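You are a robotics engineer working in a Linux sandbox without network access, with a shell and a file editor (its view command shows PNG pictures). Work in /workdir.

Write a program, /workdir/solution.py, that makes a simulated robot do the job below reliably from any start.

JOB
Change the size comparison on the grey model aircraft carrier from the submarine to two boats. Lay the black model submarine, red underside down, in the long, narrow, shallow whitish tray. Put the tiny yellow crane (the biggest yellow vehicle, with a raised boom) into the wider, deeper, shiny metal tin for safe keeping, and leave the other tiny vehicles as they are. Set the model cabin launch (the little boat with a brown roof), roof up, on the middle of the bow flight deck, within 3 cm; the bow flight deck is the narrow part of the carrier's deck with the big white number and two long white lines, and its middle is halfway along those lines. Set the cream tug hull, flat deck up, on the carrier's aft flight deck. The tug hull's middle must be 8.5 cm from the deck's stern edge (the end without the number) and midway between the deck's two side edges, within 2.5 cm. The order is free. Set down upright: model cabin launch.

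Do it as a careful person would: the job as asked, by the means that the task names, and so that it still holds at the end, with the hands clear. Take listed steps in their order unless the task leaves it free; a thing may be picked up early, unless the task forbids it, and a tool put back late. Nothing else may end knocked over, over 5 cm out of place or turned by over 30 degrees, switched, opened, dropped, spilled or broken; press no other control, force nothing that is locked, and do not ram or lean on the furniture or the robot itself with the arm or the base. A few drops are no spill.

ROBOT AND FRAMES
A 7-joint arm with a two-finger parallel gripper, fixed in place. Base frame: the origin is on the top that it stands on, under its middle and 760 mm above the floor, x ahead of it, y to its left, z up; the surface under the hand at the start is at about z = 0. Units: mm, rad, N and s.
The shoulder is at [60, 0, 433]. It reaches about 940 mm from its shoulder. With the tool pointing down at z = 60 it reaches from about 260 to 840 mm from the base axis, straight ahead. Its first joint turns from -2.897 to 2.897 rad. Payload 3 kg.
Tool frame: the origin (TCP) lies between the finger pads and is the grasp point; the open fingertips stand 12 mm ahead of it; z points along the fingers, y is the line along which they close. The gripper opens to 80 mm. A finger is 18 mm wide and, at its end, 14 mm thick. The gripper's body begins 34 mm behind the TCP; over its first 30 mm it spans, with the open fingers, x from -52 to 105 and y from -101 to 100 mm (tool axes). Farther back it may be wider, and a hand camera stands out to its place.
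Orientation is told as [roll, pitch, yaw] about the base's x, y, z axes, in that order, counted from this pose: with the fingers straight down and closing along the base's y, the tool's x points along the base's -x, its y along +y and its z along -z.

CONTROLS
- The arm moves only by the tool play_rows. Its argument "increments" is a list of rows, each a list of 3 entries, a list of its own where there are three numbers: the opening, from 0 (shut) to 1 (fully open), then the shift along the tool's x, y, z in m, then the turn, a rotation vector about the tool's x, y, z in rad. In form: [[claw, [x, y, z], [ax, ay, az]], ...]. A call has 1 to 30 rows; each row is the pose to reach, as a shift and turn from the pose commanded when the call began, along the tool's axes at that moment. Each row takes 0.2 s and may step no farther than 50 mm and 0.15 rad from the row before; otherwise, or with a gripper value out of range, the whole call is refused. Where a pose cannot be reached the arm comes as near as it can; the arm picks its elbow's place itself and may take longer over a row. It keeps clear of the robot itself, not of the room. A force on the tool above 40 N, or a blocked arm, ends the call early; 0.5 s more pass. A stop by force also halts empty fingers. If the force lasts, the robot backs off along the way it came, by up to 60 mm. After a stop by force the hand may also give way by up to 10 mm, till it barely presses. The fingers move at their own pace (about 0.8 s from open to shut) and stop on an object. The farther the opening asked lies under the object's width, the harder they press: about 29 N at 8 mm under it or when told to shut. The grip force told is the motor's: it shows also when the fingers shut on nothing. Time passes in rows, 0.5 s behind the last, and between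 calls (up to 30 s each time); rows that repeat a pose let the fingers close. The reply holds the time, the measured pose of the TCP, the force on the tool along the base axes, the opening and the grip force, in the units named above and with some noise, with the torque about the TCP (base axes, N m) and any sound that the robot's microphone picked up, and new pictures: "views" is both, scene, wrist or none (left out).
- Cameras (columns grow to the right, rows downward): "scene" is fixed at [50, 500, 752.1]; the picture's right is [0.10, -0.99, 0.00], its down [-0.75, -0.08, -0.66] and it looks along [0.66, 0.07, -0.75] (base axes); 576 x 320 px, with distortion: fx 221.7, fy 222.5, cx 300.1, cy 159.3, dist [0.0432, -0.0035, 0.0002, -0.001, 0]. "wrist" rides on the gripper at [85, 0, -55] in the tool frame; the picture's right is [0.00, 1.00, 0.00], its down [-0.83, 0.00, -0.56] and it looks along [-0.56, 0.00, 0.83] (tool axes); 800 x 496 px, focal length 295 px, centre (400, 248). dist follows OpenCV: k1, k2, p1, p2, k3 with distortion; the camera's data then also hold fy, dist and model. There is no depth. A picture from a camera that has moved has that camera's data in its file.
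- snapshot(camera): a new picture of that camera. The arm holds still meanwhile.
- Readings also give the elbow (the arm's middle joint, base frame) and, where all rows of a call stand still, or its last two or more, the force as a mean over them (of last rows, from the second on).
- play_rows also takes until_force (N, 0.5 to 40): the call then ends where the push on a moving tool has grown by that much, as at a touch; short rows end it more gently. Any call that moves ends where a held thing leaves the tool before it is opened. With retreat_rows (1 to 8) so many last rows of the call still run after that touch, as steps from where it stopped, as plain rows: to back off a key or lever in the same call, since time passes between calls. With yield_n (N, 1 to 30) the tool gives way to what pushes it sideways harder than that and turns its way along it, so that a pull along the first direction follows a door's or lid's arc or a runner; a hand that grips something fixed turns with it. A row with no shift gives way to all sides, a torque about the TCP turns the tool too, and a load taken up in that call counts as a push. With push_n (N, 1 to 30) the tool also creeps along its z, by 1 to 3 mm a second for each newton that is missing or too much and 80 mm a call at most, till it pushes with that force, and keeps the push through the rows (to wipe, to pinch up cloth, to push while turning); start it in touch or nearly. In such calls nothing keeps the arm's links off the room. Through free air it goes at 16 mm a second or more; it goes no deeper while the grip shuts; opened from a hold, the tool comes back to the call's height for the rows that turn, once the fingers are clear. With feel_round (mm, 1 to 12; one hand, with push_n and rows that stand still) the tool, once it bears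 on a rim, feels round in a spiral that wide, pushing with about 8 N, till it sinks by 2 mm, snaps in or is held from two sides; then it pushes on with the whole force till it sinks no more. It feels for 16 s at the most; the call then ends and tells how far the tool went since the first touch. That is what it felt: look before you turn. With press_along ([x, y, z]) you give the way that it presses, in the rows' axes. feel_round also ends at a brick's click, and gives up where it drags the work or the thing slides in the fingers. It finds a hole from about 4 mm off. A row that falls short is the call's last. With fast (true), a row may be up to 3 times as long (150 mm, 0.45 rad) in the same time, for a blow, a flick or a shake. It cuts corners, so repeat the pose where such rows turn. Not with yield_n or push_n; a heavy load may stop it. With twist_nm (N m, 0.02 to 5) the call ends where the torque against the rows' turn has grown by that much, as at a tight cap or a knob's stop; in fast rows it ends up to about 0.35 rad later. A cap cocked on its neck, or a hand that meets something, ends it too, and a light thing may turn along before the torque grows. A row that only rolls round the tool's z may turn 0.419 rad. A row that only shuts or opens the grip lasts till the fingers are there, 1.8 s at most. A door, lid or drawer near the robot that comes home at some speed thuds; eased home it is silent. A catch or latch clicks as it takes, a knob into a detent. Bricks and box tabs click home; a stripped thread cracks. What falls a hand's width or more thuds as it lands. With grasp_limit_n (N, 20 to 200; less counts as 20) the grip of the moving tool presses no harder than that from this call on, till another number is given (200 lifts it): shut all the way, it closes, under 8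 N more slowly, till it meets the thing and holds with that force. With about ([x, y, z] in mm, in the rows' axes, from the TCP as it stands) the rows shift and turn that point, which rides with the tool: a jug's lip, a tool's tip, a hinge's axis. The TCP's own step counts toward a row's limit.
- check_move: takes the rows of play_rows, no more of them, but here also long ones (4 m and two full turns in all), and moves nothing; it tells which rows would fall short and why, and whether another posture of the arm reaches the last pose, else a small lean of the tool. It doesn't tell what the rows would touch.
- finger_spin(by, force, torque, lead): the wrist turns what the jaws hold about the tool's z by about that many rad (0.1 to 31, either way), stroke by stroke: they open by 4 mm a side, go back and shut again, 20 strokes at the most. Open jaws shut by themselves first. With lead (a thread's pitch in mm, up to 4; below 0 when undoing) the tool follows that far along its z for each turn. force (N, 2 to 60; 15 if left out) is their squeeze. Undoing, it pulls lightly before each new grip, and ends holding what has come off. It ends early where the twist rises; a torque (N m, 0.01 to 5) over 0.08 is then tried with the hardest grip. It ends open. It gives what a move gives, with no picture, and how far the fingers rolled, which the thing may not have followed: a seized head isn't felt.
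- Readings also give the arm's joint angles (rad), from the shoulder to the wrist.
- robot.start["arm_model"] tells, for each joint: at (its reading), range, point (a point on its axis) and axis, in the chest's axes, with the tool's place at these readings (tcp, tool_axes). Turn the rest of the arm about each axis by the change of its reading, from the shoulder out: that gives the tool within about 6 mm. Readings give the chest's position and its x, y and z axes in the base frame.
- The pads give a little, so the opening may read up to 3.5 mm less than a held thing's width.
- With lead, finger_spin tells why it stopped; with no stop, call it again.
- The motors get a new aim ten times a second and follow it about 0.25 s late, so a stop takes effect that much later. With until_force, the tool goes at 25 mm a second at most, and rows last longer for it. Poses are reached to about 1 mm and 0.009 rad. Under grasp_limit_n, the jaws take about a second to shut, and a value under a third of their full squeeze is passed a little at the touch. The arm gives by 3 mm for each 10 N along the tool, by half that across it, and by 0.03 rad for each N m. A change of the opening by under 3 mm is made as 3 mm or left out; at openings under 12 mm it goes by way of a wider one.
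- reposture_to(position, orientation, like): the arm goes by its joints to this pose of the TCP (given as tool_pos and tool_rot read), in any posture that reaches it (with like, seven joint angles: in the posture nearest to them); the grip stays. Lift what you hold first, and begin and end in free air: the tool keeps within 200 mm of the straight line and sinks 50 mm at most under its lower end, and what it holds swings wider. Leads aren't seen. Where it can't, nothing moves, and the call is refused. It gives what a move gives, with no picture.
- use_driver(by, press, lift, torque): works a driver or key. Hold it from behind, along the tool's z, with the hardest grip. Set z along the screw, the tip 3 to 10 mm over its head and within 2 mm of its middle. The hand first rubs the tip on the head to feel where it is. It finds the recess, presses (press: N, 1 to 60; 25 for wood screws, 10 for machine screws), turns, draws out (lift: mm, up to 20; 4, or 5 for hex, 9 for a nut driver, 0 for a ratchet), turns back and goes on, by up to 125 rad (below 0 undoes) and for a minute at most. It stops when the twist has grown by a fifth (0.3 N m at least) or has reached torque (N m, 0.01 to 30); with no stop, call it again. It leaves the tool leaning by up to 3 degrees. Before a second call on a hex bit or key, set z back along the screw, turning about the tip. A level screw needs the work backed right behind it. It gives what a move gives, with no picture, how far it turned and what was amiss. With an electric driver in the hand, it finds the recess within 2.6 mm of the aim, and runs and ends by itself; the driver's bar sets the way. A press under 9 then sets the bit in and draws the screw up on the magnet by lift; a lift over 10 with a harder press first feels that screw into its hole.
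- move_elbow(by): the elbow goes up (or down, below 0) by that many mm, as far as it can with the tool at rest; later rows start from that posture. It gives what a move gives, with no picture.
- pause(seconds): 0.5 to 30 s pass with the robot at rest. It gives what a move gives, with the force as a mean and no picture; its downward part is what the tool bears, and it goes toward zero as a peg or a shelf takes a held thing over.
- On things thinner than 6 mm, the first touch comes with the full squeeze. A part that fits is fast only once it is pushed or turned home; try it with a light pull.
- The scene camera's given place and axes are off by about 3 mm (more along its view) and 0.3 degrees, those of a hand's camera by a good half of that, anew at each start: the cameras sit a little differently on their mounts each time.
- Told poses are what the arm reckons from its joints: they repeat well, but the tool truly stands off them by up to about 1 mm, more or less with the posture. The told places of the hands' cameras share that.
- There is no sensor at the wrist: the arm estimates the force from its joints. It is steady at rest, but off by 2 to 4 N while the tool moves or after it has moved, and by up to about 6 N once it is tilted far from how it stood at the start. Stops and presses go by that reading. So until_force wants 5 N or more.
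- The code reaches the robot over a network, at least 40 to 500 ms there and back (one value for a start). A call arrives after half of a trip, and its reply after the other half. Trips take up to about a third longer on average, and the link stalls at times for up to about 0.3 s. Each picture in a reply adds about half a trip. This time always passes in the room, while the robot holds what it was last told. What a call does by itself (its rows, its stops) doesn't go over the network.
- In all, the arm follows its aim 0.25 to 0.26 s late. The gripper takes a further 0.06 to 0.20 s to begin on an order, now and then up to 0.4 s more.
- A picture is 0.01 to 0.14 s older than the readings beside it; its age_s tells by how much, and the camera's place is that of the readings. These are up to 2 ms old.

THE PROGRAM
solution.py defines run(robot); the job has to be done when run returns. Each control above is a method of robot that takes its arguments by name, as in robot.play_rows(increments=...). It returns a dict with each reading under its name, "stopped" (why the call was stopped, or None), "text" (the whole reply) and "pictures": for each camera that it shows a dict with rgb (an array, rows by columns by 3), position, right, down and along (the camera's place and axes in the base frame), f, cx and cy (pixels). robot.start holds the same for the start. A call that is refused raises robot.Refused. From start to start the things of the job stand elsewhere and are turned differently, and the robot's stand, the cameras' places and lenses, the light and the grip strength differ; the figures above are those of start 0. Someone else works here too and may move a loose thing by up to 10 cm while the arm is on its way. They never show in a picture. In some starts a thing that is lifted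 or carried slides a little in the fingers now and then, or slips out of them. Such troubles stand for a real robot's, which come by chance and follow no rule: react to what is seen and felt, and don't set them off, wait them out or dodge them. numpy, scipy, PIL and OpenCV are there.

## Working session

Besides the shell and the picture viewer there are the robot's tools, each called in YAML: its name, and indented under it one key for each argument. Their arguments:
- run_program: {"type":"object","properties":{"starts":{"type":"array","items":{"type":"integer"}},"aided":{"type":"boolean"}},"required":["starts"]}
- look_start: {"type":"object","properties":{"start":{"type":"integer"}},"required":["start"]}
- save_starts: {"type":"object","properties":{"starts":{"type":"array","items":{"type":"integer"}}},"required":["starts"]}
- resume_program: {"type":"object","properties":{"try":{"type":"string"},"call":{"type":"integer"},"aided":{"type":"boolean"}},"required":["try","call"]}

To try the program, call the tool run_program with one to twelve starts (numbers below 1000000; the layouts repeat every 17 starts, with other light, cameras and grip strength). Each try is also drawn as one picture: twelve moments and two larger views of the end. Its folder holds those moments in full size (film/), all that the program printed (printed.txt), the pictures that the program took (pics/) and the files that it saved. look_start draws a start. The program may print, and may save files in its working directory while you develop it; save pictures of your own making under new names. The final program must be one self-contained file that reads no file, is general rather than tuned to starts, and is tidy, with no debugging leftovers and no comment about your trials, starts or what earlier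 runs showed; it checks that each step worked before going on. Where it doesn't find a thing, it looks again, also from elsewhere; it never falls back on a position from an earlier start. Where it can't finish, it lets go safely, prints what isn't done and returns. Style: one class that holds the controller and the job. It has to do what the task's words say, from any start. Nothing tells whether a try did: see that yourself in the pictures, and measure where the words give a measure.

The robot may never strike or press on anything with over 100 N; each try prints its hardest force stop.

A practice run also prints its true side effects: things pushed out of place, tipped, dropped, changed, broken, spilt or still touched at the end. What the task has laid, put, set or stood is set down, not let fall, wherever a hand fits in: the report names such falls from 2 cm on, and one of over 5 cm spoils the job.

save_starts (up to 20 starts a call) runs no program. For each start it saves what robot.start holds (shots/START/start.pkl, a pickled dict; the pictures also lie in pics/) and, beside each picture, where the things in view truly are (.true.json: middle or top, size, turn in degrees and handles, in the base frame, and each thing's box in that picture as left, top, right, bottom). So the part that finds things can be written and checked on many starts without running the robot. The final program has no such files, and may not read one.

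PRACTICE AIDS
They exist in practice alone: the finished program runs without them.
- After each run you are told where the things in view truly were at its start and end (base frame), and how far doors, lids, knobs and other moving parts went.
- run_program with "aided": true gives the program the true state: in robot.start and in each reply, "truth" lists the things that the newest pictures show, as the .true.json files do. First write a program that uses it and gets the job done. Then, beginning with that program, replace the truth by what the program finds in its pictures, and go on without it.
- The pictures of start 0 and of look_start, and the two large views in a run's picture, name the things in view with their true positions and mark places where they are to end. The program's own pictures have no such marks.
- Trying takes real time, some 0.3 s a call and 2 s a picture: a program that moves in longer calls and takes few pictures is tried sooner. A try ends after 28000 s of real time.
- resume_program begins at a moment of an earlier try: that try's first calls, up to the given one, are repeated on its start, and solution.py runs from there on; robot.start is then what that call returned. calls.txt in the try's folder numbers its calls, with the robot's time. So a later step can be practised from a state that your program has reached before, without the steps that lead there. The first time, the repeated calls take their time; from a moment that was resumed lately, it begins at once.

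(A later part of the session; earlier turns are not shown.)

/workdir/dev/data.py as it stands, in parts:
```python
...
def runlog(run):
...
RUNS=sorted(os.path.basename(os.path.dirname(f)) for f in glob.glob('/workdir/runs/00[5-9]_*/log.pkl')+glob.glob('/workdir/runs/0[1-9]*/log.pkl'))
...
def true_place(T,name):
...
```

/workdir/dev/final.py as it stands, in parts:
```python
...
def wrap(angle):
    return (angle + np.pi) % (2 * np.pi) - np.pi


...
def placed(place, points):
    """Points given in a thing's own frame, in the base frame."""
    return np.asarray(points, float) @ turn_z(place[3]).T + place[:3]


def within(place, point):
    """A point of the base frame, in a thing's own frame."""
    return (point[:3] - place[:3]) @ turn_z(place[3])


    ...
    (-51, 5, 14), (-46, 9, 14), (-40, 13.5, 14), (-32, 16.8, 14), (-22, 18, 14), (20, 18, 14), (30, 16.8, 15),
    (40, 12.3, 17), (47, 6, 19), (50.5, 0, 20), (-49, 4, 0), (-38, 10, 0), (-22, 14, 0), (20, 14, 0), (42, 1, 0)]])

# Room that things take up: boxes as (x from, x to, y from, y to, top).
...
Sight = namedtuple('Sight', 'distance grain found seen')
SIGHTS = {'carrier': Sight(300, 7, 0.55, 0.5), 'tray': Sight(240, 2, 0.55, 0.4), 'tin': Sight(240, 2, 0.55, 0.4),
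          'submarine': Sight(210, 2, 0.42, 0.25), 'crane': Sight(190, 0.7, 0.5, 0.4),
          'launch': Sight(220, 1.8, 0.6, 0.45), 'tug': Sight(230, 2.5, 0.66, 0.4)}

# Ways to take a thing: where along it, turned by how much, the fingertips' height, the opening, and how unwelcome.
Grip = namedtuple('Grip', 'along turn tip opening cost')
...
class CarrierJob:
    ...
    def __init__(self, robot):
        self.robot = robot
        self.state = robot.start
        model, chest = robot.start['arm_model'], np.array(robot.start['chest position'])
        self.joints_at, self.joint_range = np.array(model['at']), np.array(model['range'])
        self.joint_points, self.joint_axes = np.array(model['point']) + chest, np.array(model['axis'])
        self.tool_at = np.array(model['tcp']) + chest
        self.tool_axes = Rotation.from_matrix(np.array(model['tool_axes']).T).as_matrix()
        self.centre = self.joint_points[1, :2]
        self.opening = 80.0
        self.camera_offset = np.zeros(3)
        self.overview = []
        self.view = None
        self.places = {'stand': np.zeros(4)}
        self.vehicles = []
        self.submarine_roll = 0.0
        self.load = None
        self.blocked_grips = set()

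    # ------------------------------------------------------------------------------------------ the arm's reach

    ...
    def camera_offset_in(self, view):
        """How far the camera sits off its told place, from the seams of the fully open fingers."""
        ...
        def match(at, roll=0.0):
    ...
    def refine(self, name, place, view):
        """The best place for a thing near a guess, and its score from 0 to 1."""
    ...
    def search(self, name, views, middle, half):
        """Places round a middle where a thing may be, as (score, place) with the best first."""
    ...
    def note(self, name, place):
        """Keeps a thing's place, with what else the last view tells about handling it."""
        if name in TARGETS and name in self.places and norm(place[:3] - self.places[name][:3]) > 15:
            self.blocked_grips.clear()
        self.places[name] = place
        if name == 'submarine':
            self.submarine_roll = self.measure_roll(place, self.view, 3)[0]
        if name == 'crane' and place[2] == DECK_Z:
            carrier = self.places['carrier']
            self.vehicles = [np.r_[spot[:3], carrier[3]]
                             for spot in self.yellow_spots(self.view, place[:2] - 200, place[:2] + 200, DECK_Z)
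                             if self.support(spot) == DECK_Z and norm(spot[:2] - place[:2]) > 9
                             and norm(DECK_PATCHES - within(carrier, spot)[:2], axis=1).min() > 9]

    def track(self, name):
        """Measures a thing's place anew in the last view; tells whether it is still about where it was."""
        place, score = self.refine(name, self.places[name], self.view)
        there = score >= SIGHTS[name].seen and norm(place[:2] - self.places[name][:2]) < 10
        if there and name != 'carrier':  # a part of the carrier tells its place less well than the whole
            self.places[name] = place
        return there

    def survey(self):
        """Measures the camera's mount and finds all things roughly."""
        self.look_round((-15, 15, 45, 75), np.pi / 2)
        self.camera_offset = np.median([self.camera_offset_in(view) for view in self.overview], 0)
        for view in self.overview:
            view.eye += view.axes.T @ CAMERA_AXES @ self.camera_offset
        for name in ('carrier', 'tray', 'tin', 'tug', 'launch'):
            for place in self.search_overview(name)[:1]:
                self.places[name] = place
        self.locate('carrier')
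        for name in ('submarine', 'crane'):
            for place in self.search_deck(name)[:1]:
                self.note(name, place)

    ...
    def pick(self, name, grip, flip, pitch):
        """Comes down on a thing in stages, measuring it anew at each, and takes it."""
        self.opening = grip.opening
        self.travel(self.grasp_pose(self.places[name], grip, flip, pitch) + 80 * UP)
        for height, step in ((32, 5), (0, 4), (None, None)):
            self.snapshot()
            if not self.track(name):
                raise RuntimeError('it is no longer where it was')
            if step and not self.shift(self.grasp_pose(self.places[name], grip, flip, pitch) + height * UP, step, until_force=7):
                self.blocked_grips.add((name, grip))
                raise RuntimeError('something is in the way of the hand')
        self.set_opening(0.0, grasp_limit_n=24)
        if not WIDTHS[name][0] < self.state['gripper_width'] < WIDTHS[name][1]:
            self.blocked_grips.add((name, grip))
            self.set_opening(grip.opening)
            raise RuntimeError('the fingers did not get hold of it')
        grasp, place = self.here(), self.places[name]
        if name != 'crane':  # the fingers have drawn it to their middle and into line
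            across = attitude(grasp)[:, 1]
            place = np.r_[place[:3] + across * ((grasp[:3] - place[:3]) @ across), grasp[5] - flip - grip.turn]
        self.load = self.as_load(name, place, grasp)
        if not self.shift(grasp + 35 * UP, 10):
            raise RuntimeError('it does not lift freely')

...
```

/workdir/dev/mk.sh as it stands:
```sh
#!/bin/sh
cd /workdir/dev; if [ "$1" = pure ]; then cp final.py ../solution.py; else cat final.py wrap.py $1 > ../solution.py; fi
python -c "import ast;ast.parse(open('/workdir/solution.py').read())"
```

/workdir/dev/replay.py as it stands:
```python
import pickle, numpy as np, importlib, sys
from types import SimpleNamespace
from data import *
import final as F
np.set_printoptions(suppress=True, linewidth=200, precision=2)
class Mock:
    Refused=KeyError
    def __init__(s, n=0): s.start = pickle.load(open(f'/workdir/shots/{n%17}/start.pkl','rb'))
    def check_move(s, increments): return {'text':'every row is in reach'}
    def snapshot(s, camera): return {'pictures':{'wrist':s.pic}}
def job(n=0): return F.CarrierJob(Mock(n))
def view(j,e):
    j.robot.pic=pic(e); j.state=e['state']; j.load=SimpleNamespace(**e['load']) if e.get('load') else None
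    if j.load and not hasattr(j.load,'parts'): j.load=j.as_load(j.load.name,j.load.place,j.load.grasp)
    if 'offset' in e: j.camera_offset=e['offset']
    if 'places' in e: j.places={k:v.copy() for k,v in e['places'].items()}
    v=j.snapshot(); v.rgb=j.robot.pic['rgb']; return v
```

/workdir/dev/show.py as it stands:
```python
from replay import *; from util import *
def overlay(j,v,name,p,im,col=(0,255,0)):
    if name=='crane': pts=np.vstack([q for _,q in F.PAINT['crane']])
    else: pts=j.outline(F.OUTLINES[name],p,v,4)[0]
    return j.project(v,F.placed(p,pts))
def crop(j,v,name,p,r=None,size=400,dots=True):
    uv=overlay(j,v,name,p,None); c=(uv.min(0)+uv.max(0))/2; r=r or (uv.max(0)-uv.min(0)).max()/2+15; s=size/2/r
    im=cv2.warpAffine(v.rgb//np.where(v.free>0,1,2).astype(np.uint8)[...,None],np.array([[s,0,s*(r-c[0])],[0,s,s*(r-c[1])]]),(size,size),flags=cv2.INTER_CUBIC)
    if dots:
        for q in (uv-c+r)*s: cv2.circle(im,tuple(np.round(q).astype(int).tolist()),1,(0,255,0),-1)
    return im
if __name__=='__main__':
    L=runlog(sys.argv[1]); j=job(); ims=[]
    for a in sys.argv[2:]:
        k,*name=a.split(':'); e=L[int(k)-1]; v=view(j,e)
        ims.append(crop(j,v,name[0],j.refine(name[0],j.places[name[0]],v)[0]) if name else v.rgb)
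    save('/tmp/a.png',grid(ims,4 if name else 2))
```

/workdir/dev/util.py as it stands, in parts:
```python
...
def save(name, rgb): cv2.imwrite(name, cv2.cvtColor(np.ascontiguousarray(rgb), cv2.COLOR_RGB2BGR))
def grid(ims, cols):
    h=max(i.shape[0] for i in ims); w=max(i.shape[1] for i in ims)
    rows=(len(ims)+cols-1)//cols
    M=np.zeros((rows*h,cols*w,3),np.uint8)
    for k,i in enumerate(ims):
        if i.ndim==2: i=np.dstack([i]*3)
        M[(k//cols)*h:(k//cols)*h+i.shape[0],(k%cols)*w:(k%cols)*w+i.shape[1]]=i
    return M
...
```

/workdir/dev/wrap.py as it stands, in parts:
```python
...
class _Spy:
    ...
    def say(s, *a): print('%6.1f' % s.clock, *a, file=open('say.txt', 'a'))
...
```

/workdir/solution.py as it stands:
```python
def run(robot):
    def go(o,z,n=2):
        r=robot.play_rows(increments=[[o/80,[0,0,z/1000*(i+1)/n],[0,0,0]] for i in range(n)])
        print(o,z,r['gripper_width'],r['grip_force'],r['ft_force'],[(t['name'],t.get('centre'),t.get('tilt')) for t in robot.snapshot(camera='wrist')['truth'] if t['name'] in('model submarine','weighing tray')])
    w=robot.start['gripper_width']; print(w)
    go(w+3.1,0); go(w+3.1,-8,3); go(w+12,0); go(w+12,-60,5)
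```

View /tmp/a.png

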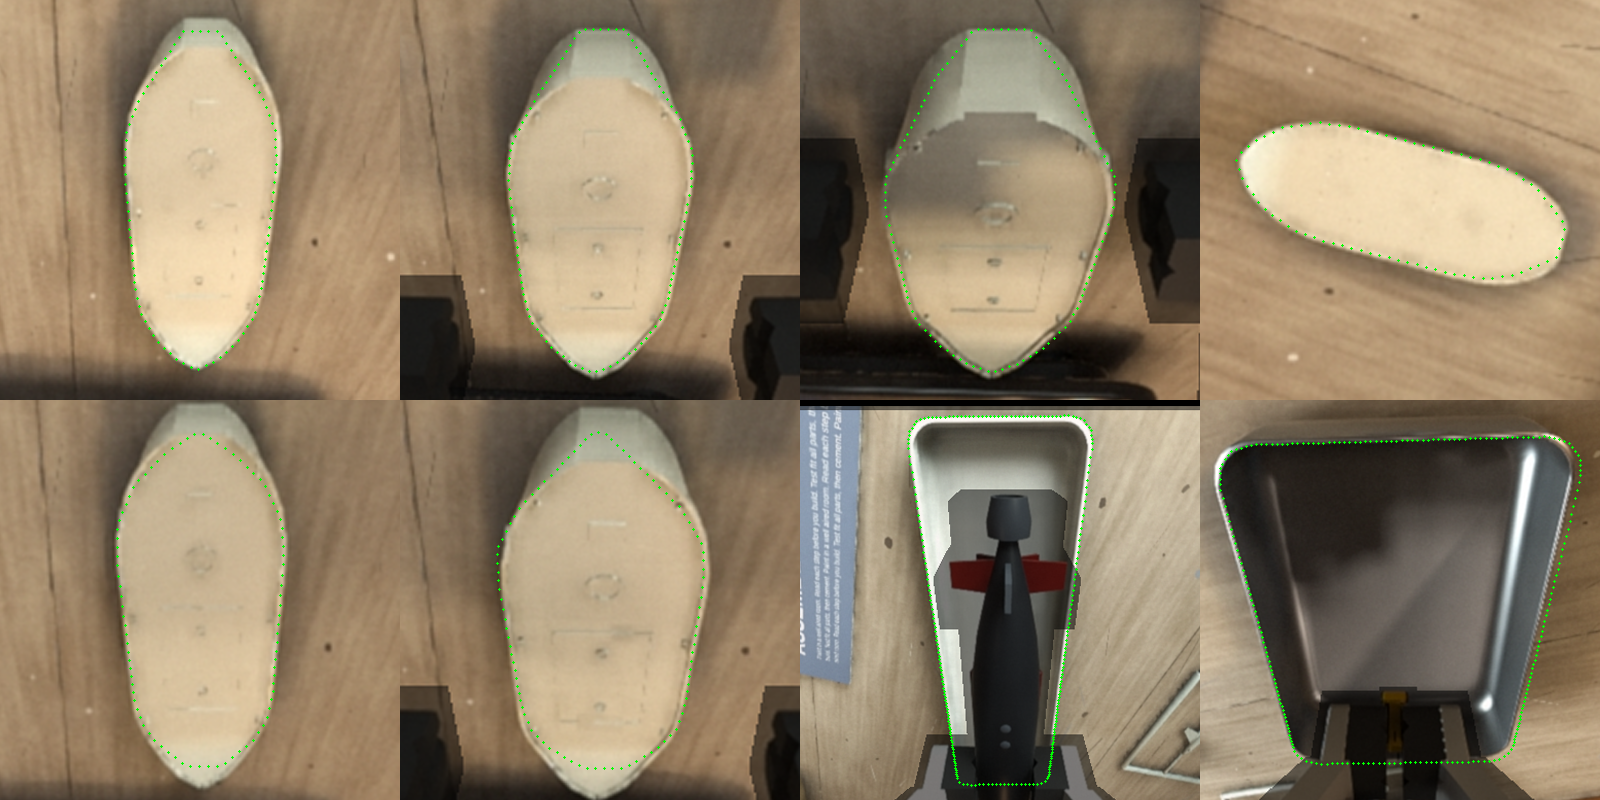

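resume_program:
  try: "008_start0"
  call: 28
  aided: true

```text
start 0: the program ran to its end; ended at 70 s after 8 calls; force stops 0; side effects: none; picture: runs/009_start0/film.png
truly, at the start (base frame, mm): model submarine middle [619.0, 215.0, 99.0], turned -87.0 degrees; weighing tray top [324.0, 156.0, 1.0], turned -86.0 degrees; tiny crash crane middle [623.0, 388.0, 92.0], turned -90.0 degrees; offcut tin middle [394.0, 483.0, 14.0], turned -64.0 degrees; model cabin launch middle [249.0, 443.0, 16.0], turned -90.0 degrees; bow flight deck top [652.0, 580.0, 82.0], turned -90.0 degrees; tug hull middle [362.0, 682.0, 10.0], turned -85.0 degrees; aft flight deck top [638.0, 215.0, 82.0], turned -90.0 degrees; dial middle [520.0, -210.0, 48.0], turned to 0.0 degrees (shut 0.0, open 355.0); booklet cover middle [464.0, 130.0, 3.0], turned to -0.0 degrees (shut 0.0, open 180.0); instruction booklet middle [464.0, 130.0, 1.0], turned -91.0 degrees; plain light sprue rod middle [529.0, 141.0, 4.0], turned -90.0 degrees; kitchen timer middle [520.0, -210.0, 17.0], turned -90.0 degrees; light runner with three pins middle [518.0, 155.0, 5.0], turned -90.0 degrees; stubby thick light offcut middle [490.0, 162.0, 5.0], turned -90.0 degrees; thin dark sprue rod middle [497.0, 164.0, 4.0], turned -87.0 degrees
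truly, at the end (base frame, mm): model submarine middle [323.0, 157.0, 21.0], turned -86.0 degrees; weighing tray top [325.0, 156.0, 1.0], turned -86.0 degrees; offcut tin middle [394.0, 483.0, 14.0], turned -64.0 degrees; model cabin launch middle [249.0, 443.0, 16.0], turned -90.0 degrees; bow flight deck top [652.0, 580.0, 82.0], turned -90.0 degrees; tug hull middle [362.0, 682.0, 10.0], turned -85.0 degrees; aft flight deck top [638.0, 215.0, 82.0], turned -90.0 degrees; weighing tray middle [325.0, 156.0, 7.0], turned -86.0 degrees; booklet cover middle [464.0, 130.0, 3.0], turned to -0.0 degrees (shut 0.0, open 180.0); instruction booklet middle [464.0, 130.0, 1.0], turned -91.0 degrees; tiny jet middle [190.0, 222.0, 4.0], turned -90.0 degrees; spare runner middle [190.0, 220.0, 2.0], turned -90.0 degrees; stubby thick light offcut middle [490.0, 162.0, 5.0], turned -90.0 degrees; thin dark sprue rod middle [492.0, 185.0, 4.0], turned -90.0 degrees; cork sanding block middle [190.0, 50.0, 12.0], turned -82.0 degrees; thin dark sprue rod middle [497.0, 164.0, 4.0], turned -87.0 degrees
truly, parts that move: dial turns from 0 (shut) to 355 (open) degrees: 0 at the start, 0 to 0 on the way, 0 at the end; booklet cover turns from 0 (shut) to 180 (open) degrees: -0 at the start, -0 to -0 on the way, -0 at the end
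17.3
20.400000000000002 0 20.8 0.1 [0.6, -0.1, 0.1] [('model submarine', [324.0, 157.0, 21.0], 8), ('weighing tray', None, None), ('weighing tray', [325.0, 156.0, 7.0], 0)]
20.400000000000002 -8 20.8 0.2 [-0.3, 1.0, 0.7] [('model submarine', [323.0, 157.0, 21.0], 9), ('weighing tray', None, None), ('weighing tray', [325.0, 156.0, 7.0], 0)]
29.3 0 28.8 0.1 [-0.7, 0.9, 0.4] [('model submarine', [323.0, 157.0, 21.0], 9), ('weighing tray', None, None), ('weighing tray', [325.0, 156.0, 7.0], 0)]
29.3 -60 28.8 0.1 [-0.3, 0.0, 0.4] [('model submarine', [323.0, 157.0, 21.0], 9), ('weighing tray', None, None), ('weighing tray', [325.0, 156.0, 7.0], 0)]
```

```bash
cd /workdir/dev && python - <<'E'
s=open('final.py').read()
s=s.replace("(50.5, 0, 20), (-49, 4, 0), (-38, 10, 0), (-22, 14, 0), (20, 14, 0), (42, 1, 0)]])","(50.5, 0, 20),\n    (-50, 5, 0), (-45, 9.5, 0), (-38, 13, 0), (-22, 16, 0), (20, 16, 0), (35, 10, 0), (44, 1, 0)]])")
open('final.py','w').write(s)
E
cat > r5.py <<'E'
from replay import *
from collections import defaultdict
rng=np.random.default_rng(0); P=defaultdict(list); N=defaultdict(list); E=defaultdict(list)
for run in [r for r in RUNS[4:] if r[:3] in('006','007')]:
    L=runlog(run); j=job(); V=[view(j,e) for e in L[:3]]; j.camera_offset=np.median([j.camera_offset_in(v) for v in V],0)
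    for e in L:
        st,_,name=e['tag'].partition('_')
        if st not in ('hover','near','closed') or name not in sys.argv: continue
        v=view(j,e); t=true_place(e['truth'],name); t[2]=82*(t[2]>40)
        if np.linalg.norm(t[:2]-e['state']['tool_pos'][:2])>30: continue
        if name=='launch': t=np.r_[F.placed(t,[-4,0,0]),t[3]]
        for flip in ((0,np.pi) if name in('tug','crane') else (0,)):
            p,sc=j.refine(name,t+[*rng.normal(0,1,2),0,flip+rng.normal(0,.02)],v); P[name,st,round(flip)].append(sc); E[name,st,round(flip)].append(np.abs(F.within(t,p)[:2]))
            for _ in range(6):
                a=rng.uniform(0,7) if _>1 else t[3]+_*np.pi; q=t+np.r_[rng.uniform(25,70)*np.array([np.cos(a),np.sin(a)]),0,flip]; p,sc=j.refine(name,q,v)
                N[name,st,round(flip)].append(sc*(np.linalg.norm(p[:2]-q[:2])<10))
for k in sorted(P): print(k,'pos',np.sort(P[k])[:3],'%.2f'%np.median(P[k]),'neg',np.sort(N[k])[-3:],'err',np.mean(E[k],0),np.max(E[k],0))
E
python r5.py tug launch crane submarine
```

```text
('crane', 'closed', 0) pos [0.28 0.3  0.35] 0.52 neg [0.39 0.4  0.43] err [0.94 1.32] [2.58 3.59]
('crane', 'closed', 3) pos [0.23 0.27 0.28] 0.49 neg [ 0.   -0.    0.32] err [0.91 0.55] [2.86 2.81]
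('crane', 'hover', 0) pos [0.65 0.72 0.72] 0.76 neg [-0. -0. -0.] err [0.7  0.35] [1.66 1.05]
('crane', 'hover', 3) pos [0.39 0.4  0.43] 0.47 neg [-0. -0. -0.] err [0.68 0.33] [1.92 0.84]
('crane', 'near', 0) pos [0.54 0.66 0.68] 0.72 neg [0.03 0.09 0.12] err [1.06 0.4 ] [2.75 1.  ]
('crane', 'near', 3) pos [0.24 0.3  0.33] 0.38 neg [0.16 0.18 0.22] err [1.04 0.41] [2.8  1.02]
('launch', 'closed', 0) pos [0.32 0.49 0.52] 0.59 neg [0.35 0.35 0.36] err [0.87 0.66] [2.31 2.56]
('launch', 'hover', 0) pos [0.72 0.77 0.78] 0.86 neg [0.25 0.26 0.31] err [0.7  0.79] [1.71 2.  ]
('launch', 'near', 0) pos [0.19 0.79 0.8 ] 0.88 neg [0.26 0.27 0.31] err [0.67 0.94] [1.31 5.88]
('submarine', 'closed', 0) pos [0.06 0.2  0.58] 0.62 neg [0.16 0.22 0.33] err [0.8  0.67] [3.01 4.23]
('submarine', 'hover', 0) pos [0.65 0.69 0.7 ] 0.71 neg [0.26 0.31 0.42] err [0.99 0.57] [2.25 2.67]
('submarine', 'near', 0) pos [0.63 0.68 0.68] 0.70 neg [0.21 0.26 0.32] err [0.99 0.45] [2.5  2.62]
('tug', 'closed', 0) pos [0.56 0.6  0.67] 0.74 neg [0.32 0.33 0.38] err [1.04 0.44] [2.52 1.67]
('tug', 'closed', 3) pos [0.34 0.35 0.38] 0.46 neg [0.33 0.34 0.36] err [2.23 0.54] [7.58 1.37]
('tug', 'hover', 0) pos [0.53 0.56 0.59] 0.68 neg [0.35 0.37 0.41] err [1.07 0.46] [2.1  1.47]
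('tug', 'hover', 3) pos [0.38 0.45 0.45] 0.51 neg [0.31 0.32 0.35] err [2.35 0.45] [5.62 1.26]
('tug', 'near', 0) pos [0.55 0.62 0.63] 0.71 neg [0.32 0.33 0.35] err [0.93 0.4 ] [1.78 1.53]
('tug', 'near', 3) pos [0.43 0.44 0.45] 0.50 neg [0.32 0.34 0.38] err [2.68 0.48] [5.48 1.64]
```

```bash
cd /workdir/dev && python - <<'E'
s=open('final.py').read()
def cut(a,b): return s[s.index(a):s.index(b)]
s=s.replace(cut("    def track(","    def survey("),'''    def track(self, name):
        """Measures a thing's place anew in the last view; tells whether it is still about where it was."""
        before = self.places[name]
        flips = (0, np.pi) if name in ('crane', 'tug') else (0,)
        place, score = max((self.refine(name, before + [0, 0, 0, flip], self.view) for flip in flips), key=lambda fit: fit[1])
        there = score >= SIGHTS[name].seen and norm(place[:2] - before[:2]) < 10
        if there and name != 'carrier':  # a part of the carrier tells its place less well than the whole
            self.places[name] = np.r_[place[:3], before[3] + wrap(2 * (place[3] - before[3])) / 2]
        return there

''')
s=s.replace("""            self.blocked_grips.clear()
        self.places[name] = place
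""","""            self.blocked_grips.clear()
            self.missed.discard(name)
        self.places[name] = place
""")
s=s.replace("        self.blocked_grips = set()\n","        self.blocked_grips = set()\n        self.missed = set()\n")
s=s.replace("""            if not self.track(name):
                raise RuntimeError('it is no longer where it was')
""","""            if not self.track(name) and name not in self.missed:
                self.missed.add(name)  # if a look from above finds it unmoved, that look is trusted
                raise RuntimeError('it does not show where it was')
""")
s=s.replace(cut("SIGHTS = {","# Ways to take"),"""SIGHTS = {'carrier': Sight(300, 7, 0.55, 0.5), 'tray': Sight(240, 2, 0.62, 0.4), 'tin': Sight(240, 2, 0.58, 0.4),
          'submarine': Sight(210, 2, 0.46, 0.36), 'crane': Sight(190, 0.7, 0.55, 0.3),
          'launch': Sight(220, 1.8, 0.62, 0.42), 'tug': Sight(230, 2.5, 0.68, 0.45)}

""")
open('final.py','w').write(s)
E
cat > r6.py <<'E'
from show import *
rng=np.random.default_rng(0); ims=[]
for run in [r for r in RUNS[4:] if r[:3] in('006','007')]:
    L=runlog(run); j=job(); V=[view(j,e) for e in L[:3]]; j.camera_offset=np.median([j.camera_offset_in(v) for v in V],0)
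    for e in L:
        if e['tag']!='near_launch': continue
        v=view(j,e); t=true_place(e['truth'],'launch'); t[2]=0; t=np.r_[F.placed(t,[-4,0,0]),t[3]]
        R=[j.refine('launch',t+[*rng.normal(0,1.3,2),0,rng.normal(0,.03)],v) for _ in range(20)]; p,sc=min(R,key=lambda r:r[1])
        print(run[9:],sum(r[1]<0.42 for r in R),end=' | ')
        if sc<0.42: ims.append(crop(j,v,'launch',p,r=90))
save('/tmp/a.png',grid(ims[:8],4))
E
python r6.py
```

```text
0 0 | 1 0 | 1 0 | 14 1 | 15 0 | 15 0 | 15 0 | 2 0 | 3 0 | 5 0 | 8 0 | 8 1 | 8 1 | 14 0 | 15 0 | 18 0 | 21 0 | 23 1 | 24 0 | 26 0 | 27 0 | 28 0 | 29 0 | 30 0 | 33 0 | 
```

View /tmp/a.png

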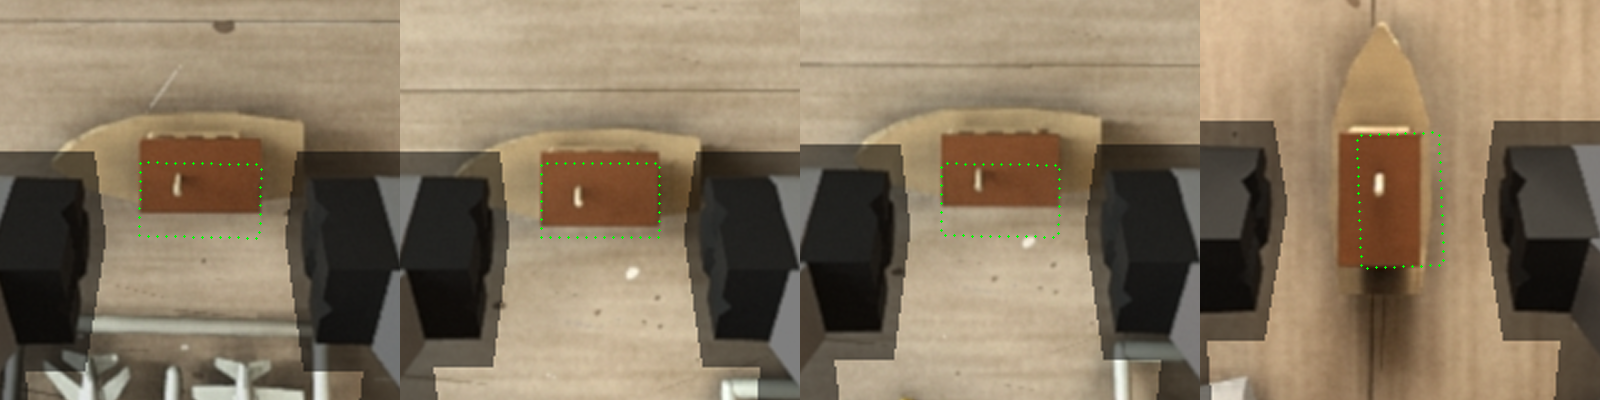

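```bash
cd /workdir/dev && ./mk.sh && cat > summ.py <<'E'
import sys,glob,re,os
from collections import defaultdict
S=defaultdict(list)
for d in sorted(sum([glob.glob('/workdir/runs/%s_*'%a) for a in sys.argv[1:]],[])):
    if not os.path.exists(d+'/say.txt'): continue
    L=open(d+'/say.txt').read().splitlines(); print('==',d[14:],L[-1][:6])
    for l in L:
        m=re.match(r'\s*\S+ search#\d+ (\w+) (\d+) (\S+) \[.*?\] (?:err \[\s*(\S+)\s+(\S+)\s+(\S+)\s*\] (\S+)° tilt \S+)?\s*rival (\[.*?\])',l)
        t=re.match(r'\s*\S+ track#\d+ (\w+) (\w+) (\S+) d (\S+)',l)
        if m:
            bad=m[4] and (abs(float(m[4]))>8 or abs(float(m[5]))>4); riv=[float(x) for x in eval(m[8])]
            k=(m[1],'survey' if m[2]!='1' else 'close')
            if bad: print('  BAD',l[:170])
            else: S[k].append((float(m[3]),riv[0] if riv else 0))
        elif t:
            if t[2]=='False': print('  ',l[:150])
            else: S[t[1],'track'].append((float(t[3]),0))
        elif re.search('STOP|LET_GO|ROLL_UP|UNWIND|REPOS|SOUND|check|TRUTH|none|bench|None cpu',l): print('  ',l[:170].replace('stopped in row','row').replace('the force on the tool changed by as much as was ask','touch'))
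        elif re.search(r' roll -?\d\d',l): print('  ',l)
for k in sorted(S): print(k,'min',sorted(a for a,b in S[k])[:3],'rival',sorted(b for a,b in S[k])[-2:] if k[1]!='track' else '')
E
```

```text
(no output)
```

run_program:
  starts: [1,5,6,13,15,30]
  aided: true

```text
start 1: the program ran to its end; ended at 323 s after 145 calls; force stops 0; side effects: none; picture: runs/010_start1/film.png
truly, at the start (base frame, mm): model submarine middle [619.0, 165.0, 99.0], turned -87.0 degrees; weighing tray top [320.0, 162.0, 1.0], turned 87.0 degrees; tiny crash crane middle [623.0, 338.0, 92.0], turned -90.0 degrees; offcut tin middle [389.0, 455.0, 14.0], turned -88.0 degrees; model cabin launch middle [238.0, 159.0, 16.0], turned -90.0 degrees; bow flight deck top [652.0, 530.0, 82.0], turned -90.0 degrees; tug hull middle [355.0, 587.0, 10.0], turned -85.0 degrees; aft flight deck top [638.0, 165.0, 82.0], turned -90.0 degrees; booklet cover middle [464.0, 80.0, 3.0], turned to -0.0 degrees (shut 0.0, open 180.0); instruction booklet middle [464.0, 80.0, 1.0], turned -91.0 degrees; plain light sprue rod middle [529.0, 91.0, 4.0], turned -90.0 degrees; light runner with three pins middle [518.0, 105.0, 5.0], turned -90.0 degrees; stubby thick light offcut middle [490.0, 112.0, 5.0], turned -90.0 degrees; thin dark sprue rod middle [497.0, 114.0, 4.0], turned -87.0 degrees; dial middle [520.0, -260.0, 48.0], turned to 0.0 degrees (shut 0.0, open 355.0); long light runner with a short branch middle [508.0, 130.0, 5.0], turned -90.0 degrees
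truly, at the end (base frame, mm): model submarine middle [324.0, 163.0, 21.0], turned -92.0 degrees; weighing tray top [320.0, 162.0, 1.0], turned 88.0 degrees; tiny crash crane middle [389.0, 454.0, 14.0], turned -68.0 degrees; offcut tin middle [389.0, 455.0, 14.0], turned -88.0 degrees; bow flight deck top [652.0, 530.0, 82.0], turned -90.0 degrees; tug hull middle [639.0, 166.0, 92.0], turned -90.0 degrees; aft flight deck top [638.0, 165.0, 82.0], turned -90.0 degrees; short dark pinned offcut middle [537.0, 175.0, 4.0], turned -90.0 degrees; thick dark runner with an end pin middle [531.0, 138.0, 5.0], turned -90.0 degrees; dark T-shaped runner middle [521.0, 155.0, 5.0], turned -90.0 degrees; very thin light sprue rod middle [514.0, 144.0, 4.0], turned -90.0 degrees; long light runner with a short branch middle [508.0, 130.0, 5.0], turned -90.0 degrees; light runner with three pins middle [518.0, 105.0, 5.0], turned -90.0 degrees; plain light sprue rod middle [529.0, 91.0, 4.0], turned -90.0 degrees; short light pinned offcut middle [500.0, 150.0, 4.0], turned -90.0 degrees; long light runner with a long branch middle [497.0, 136.0, 5.0], turned -90.0 degrees
truly, parts that move: booklet cover turns from 0 (shut) to 180 (open) degrees: -0 at the start, -0 to -0 on the way, -0 at the end; dial turns from 0 (shut) to 355 (open) degrees: 0 at the start, 0 to 0 on the way, 0 at the end; turntable platter turns from 0 (shut) to 360 (open) degrees: -0 at the start, -0 to -0 on the way, -0 at the end; kitchen scale tare button slides from 0 (shut) to 2 (open) mm: -0 at the start, -0 to -0 on the way, -0 at the end
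submarine: it does not show where it was
Done: submarine in the tray, crane in the tin, launch on the bow deck, tug hull on the aft deck.

start 5: the program ran to its end; ended at 278 s after 129 calls; force stops 0; side effects: none; picture: runs/010_start5/film.png
truly, at the start (base frame, mm): model submarine middle [590.0, -286.0, 99.0], turned -132.0 degrees; weighing tray top [310.0, -75.0, 1.0], turned 54.0 degrees; tiny crash crane middle [716.0, -166.0, 92.0], turned -135.0 degrees; offcut tin middle [537.0, 152.0, 14.0], turned -45.0 degrees; model cabin launch middle [363.0, -128.0, 16.0], turned -135.0 degrees; bow flight deck top [871.0, -51.0, 82.0], turned -135.0 degrees; tug hull middle [748.0, 218.0, 10.0], turned -130.0 degrees; aft flight deck top [603.0, -299.0, 82.0], turned -135.0 degrees; thin dark sprue rod middle [479.0, -217.0, 4.0], turned -135.0 degrees; sprue corner middle [537.0, -166.0, 2.0], turned -135.0 degrees; long light runner with a long branch middle [483.0, -219.0, 5.0], turned -135.0 degrees; short light pinned offcut middle [496.0, -212.0, 4.0], turned -135.0 degrees; stubby thick light offcut middle [461.0, -231.0, 5.0], turned -135.0 degrees; long light runner with a short branch middle [486.0, -232.0, 5.0], turned -135.0 degrees; thin dark sprue rod middle [467.0, -235.0, 4.0], turned -132.0 degrees; dark T-shaped runner middle [513.0, -223.0, 5.0], turned -135.0 degrees
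truly, at the end (base frame, mm): model submarine middle [309.0, -76.0, 21.0], turned -126.0 degrees; weighing tray top [309.0, -75.0, 1.0], turned 54.0 degrees; offcut tin middle [537.0, 152.0, 14.0], turned -45.0 degrees; tug hull middle [604.0, -301.0, 92.0], turned -135.0 degrees; aft flight deck top [603.0, -299.0, 82.0], turned -135.0 degrees; short dark pinned offcut middle [539.0, -220.0, 4.0], turned -135.0 degrees; thick dark runner with an end pin middle [508.0, -242.0, 5.0], turned -135.0 degrees; dark T-shaped runner middle [513.0, -223.0, 5.0], turned -135.0 degrees; very thin light sprue rod middle [501.0, -227.0, 4.0], turned -135.0 degrees; long light runner with a short branch middle [486.0, -232.0, 5.0], turned -135.0 degrees; light runner with three pins middle [476.0, -256.0, 5.0], turned -135.0 degrees; plain light sprue rod middle [474.0, -275.0, 4.0], turned -135.0 degrees; short light pinned offcut middle [496.0, -212.0, 4.0], turned -135.0 degrees; long light runner with a long branch middle [483.0, -219.0, 5.0], turned -135.0 degrees; short thin dark sprue rod middle [512.0, -192.0, 4.0], turned -135.0 degrees; thin dark sprue rod middle [479.0, -217.0, 4.0], turned -135.0 degrees
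truly, parts that move: booklet cover turns from 0 (shut) to 180 (open) degrees: -0 at the start, -0 to -0 on the way, -0 at the end; turntable platter turns from 0 (shut) to 360 (open) degrees: -0 at the start, -0 to -0 on the way, -0 at the end; kitchen scale tare button slides from 0 (shut) to 2 (open) mm: -0 at the start, -0 to -0 on the way, -0 at the end
Done: submarine in the tray, crane in the tin, launch on the bow deck, tug hull on the aft deck.

start 6: the program ran to its end; ended at 251 s after 131 calls; force stops 0; side effects: none; picture: runs/010_start6/film.png
truly, at the start (base frame, mm): model submarine middle [619.0, 265.0, 99.0], turned -87.0 degrees; weighing tray top [310.0, 200.0, 1.0], turned -90.0 degrees; offcut tin middle [343.0, 457.0, 14.0], turned -110.0 degrees; bow flight deck top [652.0, 630.0, 82.0], turned -90.0 degrees; tug hull middle [371.0, 650.0, 10.0], turned -85.0 degrees; aft flight deck top [638.0, 265.0, 82.0], turned -90.0 degrees; dial middle [520.0, -160.0, 48.0], turned to 0.0 degrees (shut 0.0, open 355.0); plain light sprue rod middle [529.0, 191.0, 4.0], turned -90.0 degrees; kitchen timer middle [520.0, -160.0, 17.0], turned -90.0 degrees; light runner with three pins middle [518.0, 205.0, 5.0], turned -90.0 degrees; booklet cover middle [464.0, 180.0, 3.0], turned to -0.0 degrees (shut 0.0, open 180.0); instruction booklet middle [464.0, 180.0, 1.0], turned -91.0 degrees; stubby thick light offcut middle [490.0, 212.0, 5.0], turned -90.0 degrees; thin dark sprue rod middle [497.0, 214.0, 4.0], turned -87.0 degrees; long light runner with a short branch middle [508.0, 230.0, 5.0], turned -90.0 degrees; thick dark runner with an end pin middle [531.0, 238.0, 5.0], turned -90.0 degrees
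truly, at the end (base frame, mm): model submarine middle [310.0, 198.0, 21.0], turned 90.0 degrees; weighing tray top [310.0, 200.0, 1.0], turned -90.0 degrees; tiny crash crane middle [344.0, 459.0, 14.0], turned -134.0 degrees; offcut tin middle [343.0, 457.0, 14.0], turned -110.0 degrees; model cabin launch middle [656.0, 629.0, 98.0], turned 50.0 degrees; bow flight deck top [652.0, 630.0, 82.0], turned -90.0 degrees; tug hull middle [638.0, 264.0, 92.0], turned -90.0 degrees; aft flight deck top [638.0, 265.0, 82.0], turned -90.0 degrees; thick dark runner with an end pin middle [531.0, 238.0, 5.0], turned -90.0 degrees; short dark pinned offcut middle [537.0, 275.0, 4.0], turned -90.0 degrees; dark T-shaped runner middle [521.0, 255.0, 5.0], turned -90.0 degrees; very thin light sprue rod middle [514.0, 244.0, 4.0], turned -90.0 degrees; plain light sprue rod middle [529.0, 191.0, 4.0], turned -90.0 degrees; light runner with three pins middle [518.0, 205.0, 5.0], turned -90.0 degrees; long light runner with a short branch middle [508.0, 230.0, 5.0], turned -90.0 degrees; short light pinned offcut middle [500.0, 250.0, 4.0], turned -90.0 degrees
truly, parts that move: dial turns from 0 (shut) to 355 (open) degrees: 0 at the start, 0 to 0 on the way, 0 at the end; booklet cover turns from 0 (shut) to 180 (open) degrees: -0 at the start, -0 to -0 on the way, -0 at the end; turntable platter turns from 0 (shut) to 360 (open) degrees: -0 at the start, -0 to -0 on the way, -0 at the end; kitchen scale tare button slides from 0 (shut) to 2 (open) mm: -0 at the start, -0 to -0 on the way, -0 at the end
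submarine: it does not show where it was
submarine: it does not show where it was
Done: submarine in the tray, crane in the tin, launch on the bow deck, tug hull on the aft deck.

start 13: the program ran to its end; ended at 224 s after 109 calls; force stops 0; side effects: none; picture: runs/010_start13/film.png
truly, at the start (base frame, mm): model submarine middle [555.0, -321.0, 99.0], turned -132.0 degrees; weighing tray top [328.0, -99.0, 1.0], turned 49.0 degrees; tiny crash crane middle [680.0, -201.0, 92.0], turned -135.0 degrees; offcut tin middle [486.0, 96.0, 14.0], turned -31.0 degrees; model cabin launch middle [482.0, -81.0, 16.0], turned -135.0 degrees; bow flight deck top [836.0, -86.0, 82.0], turned -135.0 degrees; tug hull middle [730.0, 159.0, 10.0], turned -130.0 degrees; aft flight deck top [568.0, -334.0, 82.0], turned -135.0 degrees; tiny folded-wing radar plane middle [607.0, -107.0, 12.0], turned -135.0 degrees; tiny narrow delta jet middle [624.0, -78.0, 9.0], turned -135.0 degrees; tiny wide-winged bomber middle [649.0, -125.0, 28.0], turned -135.0 degrees; aircraft sprue middle [658.0, -83.0, 18.0], turned -135.0 degrees; tiny short-winged fighter middle [652.0, -53.0, 8.0], turned -135.0 degrees; tiny tow tractor middle [719.0, -161.0, 87.0], turned -135.0 degrees; weighing tray middle [328.0, -99.0, 7.0], turned 49.0 degrees; sprue corner middle [502.0, -201.0, 2.0], turned -135.0 degrees
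truly, at the end (base frame, mm): model submarine middle [329.0, -98.0, 21.0], turned -130.0 degrees; weighing tray top [328.0, -99.0, 1.0], turned 49.0 degrees; offcut tin middle [486.0, 96.0, 14.0], turned -31.0 degrees; model cabin launch middle [833.0, -90.0, 98.0], turned -135.0 degrees; bow flight deck top [836.0, -86.0, 82.0], turned -135.0 degrees; tug hull middle [567.0, -335.0, 92.0], turned -134.0 degrees; aft flight deck top [568.0, -334.0, 82.0], turned -135.0 degrees; short dark pinned offcut middle [503.0, -256.0, 4.0], turned -135.0 degrees; thick dark runner with an end pin middle [473.0, -278.0, 5.0], turned -135.0 degrees; dark T-shaped runner middle [478.0, -258.0, 5.0], turned -135.0 degrees; very thin light sprue rod middle [465.0, -262.0, 4.0], turned -135.0 degrees; long light runner with a short branch middle [451.0, -267.0, 5.0], turned -135.0 degrees; light runner with three pins middle [441.0, -292.0, 5.0], turned -135.0 degrees; plain light sprue rod middle [438.0, -310.0, 4.0], turned -135.0 degrees; short light pinned offcut middle [460.0, -247.0, 4.0], turned -135.0 degrees; long light runner with a long branch middle [448.0, -255.0, 5.0], turned -135.0 degrees
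truly, parts that move: kitchen scale tare button slides from 0 (shut) to 2 (open) mm: -0 at the start, -0 to -0 on the way, -0 at the end; booklet cover turns from 0 (shut) to 180 (open) degrees: -0 at the start, -0 to -0 on the way, -0 at the end
Done: submarine in the tray, crane in the tin, launch on the bow deck, tug hull on the aft deck.

start 15: the program ran to its end; ended at 209 s after 109 calls; force stops 0; side effects: none; picture: runs/010_start15/film.png
truly, at the start (base frame, mm): model submarine middle [619.0, 215.0, 99.0], turned -87.0 degrees; weighing tray top [272.0, 226.0, 1.0], turned 94.0 degrees; tiny crash crane middle [623.0, 388.0, 92.0], turned -90.0 degrees; offcut tin middle [306.0, 446.0, 14.0], turned 174.0 degrees; model cabin launch middle [215.0, 326.0, 16.0], turned -90.0 degrees; bow flight deck top [652.0, 580.0, 82.0], turned -90.0 degrees; tug hull middle [377.0, 697.0, 10.0], turned -85.0 degrees; aft flight deck top [638.0, 215.0, 82.0], turned -90.0 degrees; booklet cover middle [464.0, 130.0, 3.0], turned to -0.0 degrees (shut 0.0, open 180.0); instruction booklet middle [464.0, 130.0, 1.0], turned -91.0 degrees; stubby thick light offcut middle [490.0, 162.0, 5.0], turned -90.0 degrees; plain light sprue rod middle [529.0, 140.0, 4.0], turned -90.0 degrees; thin dark sprue rod middle [497.0, 164.0, 4.0], turned -87.0 degrees; light runner with three pins middle [518.0, 155.0, 5.0], turned -90.0 degrees; thin dark sprue rod middle [492.0, 185.0, 4.0], turned -90.0 degrees; long light runner with a short branch middle [508.0, 180.0, 5.0], turned -90.0 degrees
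truly, at the end (base frame, mm): model submarine middle [272.0, 226.0, 21.0], turned -86.0 degrees; weighing tray top [272.0, 226.0, 1.0], turned 94.0 degrees; tiny crash crane middle [306.0, 447.0, 14.0], turned -31.0 degrees; offcut tin middle [306.0, 446.0, 14.0], turned 174.0 degrees; model cabin launch middle [653.0, 582.0, 98.0], turned 49.0 degrees; bow flight deck top [652.0, 580.0, 82.0], turned -90.0 degrees; tug hull middle [638.0, 214.0, 92.0], turned -90.0 degrees; aft flight deck top [638.0, 215.0, 82.0], turned -90.0 degrees; short dark pinned offcut middle [537.0, 225.0, 4.0], turned -90.0 degrees; thick dark runner with an end pin middle [531.0, 188.0, 5.0], turned -90.0 degrees; dark T-shaped runner middle [521.0, 205.0, 5.0], turned -90.0 degrees; very thin light sprue rod middle [514.0, 193.0, 4.0], turned -90.0 degrees; light runner with three pins middle [518.0, 155.0, 5.0], turned -90.0 degrees; plain light sprue rod middle [529.0, 140.0, 4.0], turned -90.0 degrees; long light runner with a short branch middle [508.0, 180.0, 5.0], turned -90.0 degrees; short light pinned offcut middle [500.0, 200.0, 4.0], turned -90.0 degrees
truly, parts that move: booklet cover turns from 0 (shut) to 180 (open) degrees: -0 at the start, -0 to -0 on the way, -0 at the end; dial turns from 0 (shut) to 355 (open) degrees: 0 at the start, 0 to 0 on the way, 0 at the end; kitchen scale tare button slides from 0 (shut) to 2 (open) mm: -0 at the start, -0 to -0 on the way, -0 at the end
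Done: submarine in the tray, crane in the tin, launch on the bow deck, tug hull on the aft deck.

start 30: the program ran to its end; ended at 261 s after 121 calls; force stops 0; side effects: none; picture: runs/010_start30/film.png
truly, at the start (base frame, mm): model submarine middle [555.0, -321.0, 99.0], turned -132.0 degrees; weighing tray top [328.0, -99.0, 1.0], turned 49.0 degrees; tiny crash crane middle [680.0, -201.0, 92.0], turned -135.0 degrees; offcut tin middle [486.0, 96.0, 14.0], turned -31.0 degrees; model cabin launch middle [482.0, -81.0, 16.0], turned -135.0 degrees; bow flight deck top [836.0, -86.0, 82.0], turned -135.0 degrees; tug hull middle [730.0, 159.0, 10.0], turned -130.0 degrees; aft flight deck top [568.0, -334.0, 82.0], turned -135.0 degrees; frigate hull middle [544.0, 290.0, 9.0], turned -138.0 degrees; destroyer hull middle [601.0, 248.0, 9.0], turned -123.0 degrees; kitchen scale tare button middle [784.0, 312.0, 19.0], slid to -0.0 (shut 0.0, open 2.0); blue detail brush middle [724.0, 434.0, 3.0], turned -138.0 degrees; red paint brush middle [759.0, 413.0, 3.0], turned -131.0 degrees
truly, at the end (base frame, mm): model submarine middle [329.0, -99.0, 21.0], turned -131.0 degrees; offcut tin middle [486.0, 96.0, 14.0], turned -31.0 degrees; model cabin launch middle [832.0, -92.0, 98.0], turned -136.0 degrees; bow flight deck top [835.0, -86.0, 82.0], turned -135.0 degrees; tug hull middle [566.0, -336.0, 92.0], turned -135.0 degrees; aft flight deck top [568.0, -334.0, 82.0], turned -135.0 degrees; short dark pinned offcut middle [503.0, -256.0, 4.0], turned -135.0 degrees; thick dark runner with an end pin middle [473.0, -278.0, 5.0], turned -135.0 degrees; dark T-shaped runner middle [478.0, -258.0, 5.0], turned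 -135.0 degrees; very thin light sprue rod middle [465.0, -262.0, 4.0], turned -135.0 degrees; long light runner with a short branch middle [451.0, -267.0, 5.0], turned -135.0 degrees; light runner with three pins middle [441.0, -292.0, 5.0], turned -135.0 degrees; plain light sprue rod middle [438.0, -310.0, 4.0], turned -135.0 degrees; short light pinned offcut middle [460.0, -247.0, 4.0], turned -135.0 degrees; long light runner with a long branch middle [448.0, -255.0, 5.0], turned -135.0 degrees; short thin dark sprue rod middle [477.0, -227.0, 4.0], turned -135.0 degrees
truly, parts that move: kitchen scale tare button slides from 0 (shut) to 2 (open) mm: -0 at the start, -0 to -0 on the way, -0 at the end; booklet cover turns from 0 (shut) to 180 (open) degrees: -0 at the start, -0 to -0 on the way, -0 at the end
crane: it does not show where it was
Done: submarine in the tray, crane in the tin, launch on the bow deck, tug hull on the aft deck.
```

```bash
cd /workdir/dev && python summ.py 010
```

```text
== 010_start1  322.7
     50.5    TRUTH moved model submarine [619.0, 165.0, 99.0] -87.0 -> [645.0, 223.0, 98.0] -92.0 27
     50.5 track#8 submarine False 0.00 d 1.8 err [-58.   23.7   4. ] 6° tilt 27
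     50.5 LET_GO RuntimeError('it does not show where it was') None
     58.6    roll -36
    101.3    roll -24
    101.3 ROLL_UPRIGHT
    112.7    STOP row 10: touch [319.5, 152.5, 34.6] [0.5, -0.2, 0.4] 0.0 None
    115.3    TRUTH moved model submarine [318.0, 163.0, 21.0] -92.0 -> [325.0, 163.0, 21.0] -92.0 1
    176.9 plan launch carrier 55 None cpu 0.0
    176.9 plan launch bench 110 (array([ 0. ,  1.6, 15.5, 34. , 60. ]), 0, -10, array([ 82. , 419.2,   0. ,   1.5])) cpu 0.4
== 010_start13  224.0
     71.0    STOP row 15: touch [331.1, -93.9, 24.0] [0.9, 0.3, 0.1] 17.2 None
== 010_start15  209.1
== 010_start30  260.2
     75.1    STOP row 15: touch [332.0, -95.5, 25.4] [-0.6, 1.2, 0.3] 17.1 None
    111.8 track#17 crane False 0.27 d 0.5 err [-0.3 -0.2  0. ] -3° tilt 0
    111.8 LET_GO RuntimeError('it does not show where it was') None
    133.7 track#22 crane False -0.04 d 1.0 err [-0.5 -0.4  0. ] 176° tilt 0
== 010_start5  277.9
    134.9 plan launch carrier 55 None cpu 1.6
    134.9 plan launch bench 110 (array([ 0. ,  0. ,  2.5, 36. ,  0. ]), 0, 0, array([445.1, -61. ,   0. ,  -0.2])) cpu 0.5
== 010_start6  251.2
     45.4    TRUTH moved model submarine [619.0, 265.0, 99.0] -87.0 -> [649.0, 316.0, 99.0] -86.0 23
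     45.4    TRUTH moved model submarine [649.0, 316.0, 99.0] -86.0 -> [653.0, 324.0, 99.0] -87.0 12
     45.4 track#8 submarine False 0.00 d 2.1 err [-56.7  36.7   2. ] 0° tilt 12
     45.4 LET_GO RuntimeError('it does not show where it was') None
     47.8    TRUTH moved model submarine [653.0, 324.0, 99.0] -87.0 -> [660.0, 348.0, 99.0] -89.0 2
     73.6 track#14 submarine False 0.22 d 3.3 err [ 2.1 -0.3  0. ] 0° tilt 2
     73.6 LET_GO RuntimeError('it does not show where it was') None
     95.4 track#19 submarine False 0.13 d 3.2 err [ 2.1 -0.4  0. ] 0° tilt 2
    115.6    TRUTH moved model submarine [310.0, 198.0, 21.0] 90.0 -> [310.0, 197.0, 30.0] 90.0 2
    116.7    TRUTH moved model submarine [310.0, 197.0, 30.0] 90.0 -> [310.0, 198.0, 21.0] 90.0 1
('carrier', 'close') min [0.84, 0.84, 0.85] rival [0.19, 0.23]
('carrier', 'survey') min [0.82, 0.87, 0.91] rival [0.23, 0.23]
('carrier', 'track') min [0.55, 0.58, 0.58] rival 
('crane', 'close') min [0.67, 0.71, 0.74] rival [0.33, 0.33]
('crane', 'track') min [0.36, 0.47, 0.51] rival 
('launch', 'close') min [0.79, 0.81, 0.81] rival [0.53, 0.56]
('launch', 'survey') min [0.65, 0.71, 0.77] rival [0.6, 0.64]
('launch', 'track') min [0.6, 0.61, 0.77] rival 
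('submarine', 'close') min [0.46, 0.55, 0.57] rival [0.37, 0.41]
('submarine', 'track') min [0.5, 0.55, 0.58] rival 
('tin', 'close') min [0.65, 0.65, 0.71] rival [0.46, 0.48]
('tin', 'survey') min [0.72, 0.74, 0.76] rival [0.58, 0.65]
('tin', 'track') min [0.46, 0.48, 0.49] rival 
('tray', 'close') min [0.77, 0.79, 0.8] rival [0.59, 0.6]
('tray', 'survey') min [0.64, 0.65, 0.65] rival [0.57, 0.6]
('tray', 'track') min [0.71, 0.75, 0.77] rival 
('tug', 'close') min [0.72, 0.72, 0.73] rival [0.58, 0.6]
('tug', 'survey') min [0.89, 0.89, 0.9] rival [0.65, 0.66]
('tug', 'track') min [0.43, 0.47, 0.49] rival 
```

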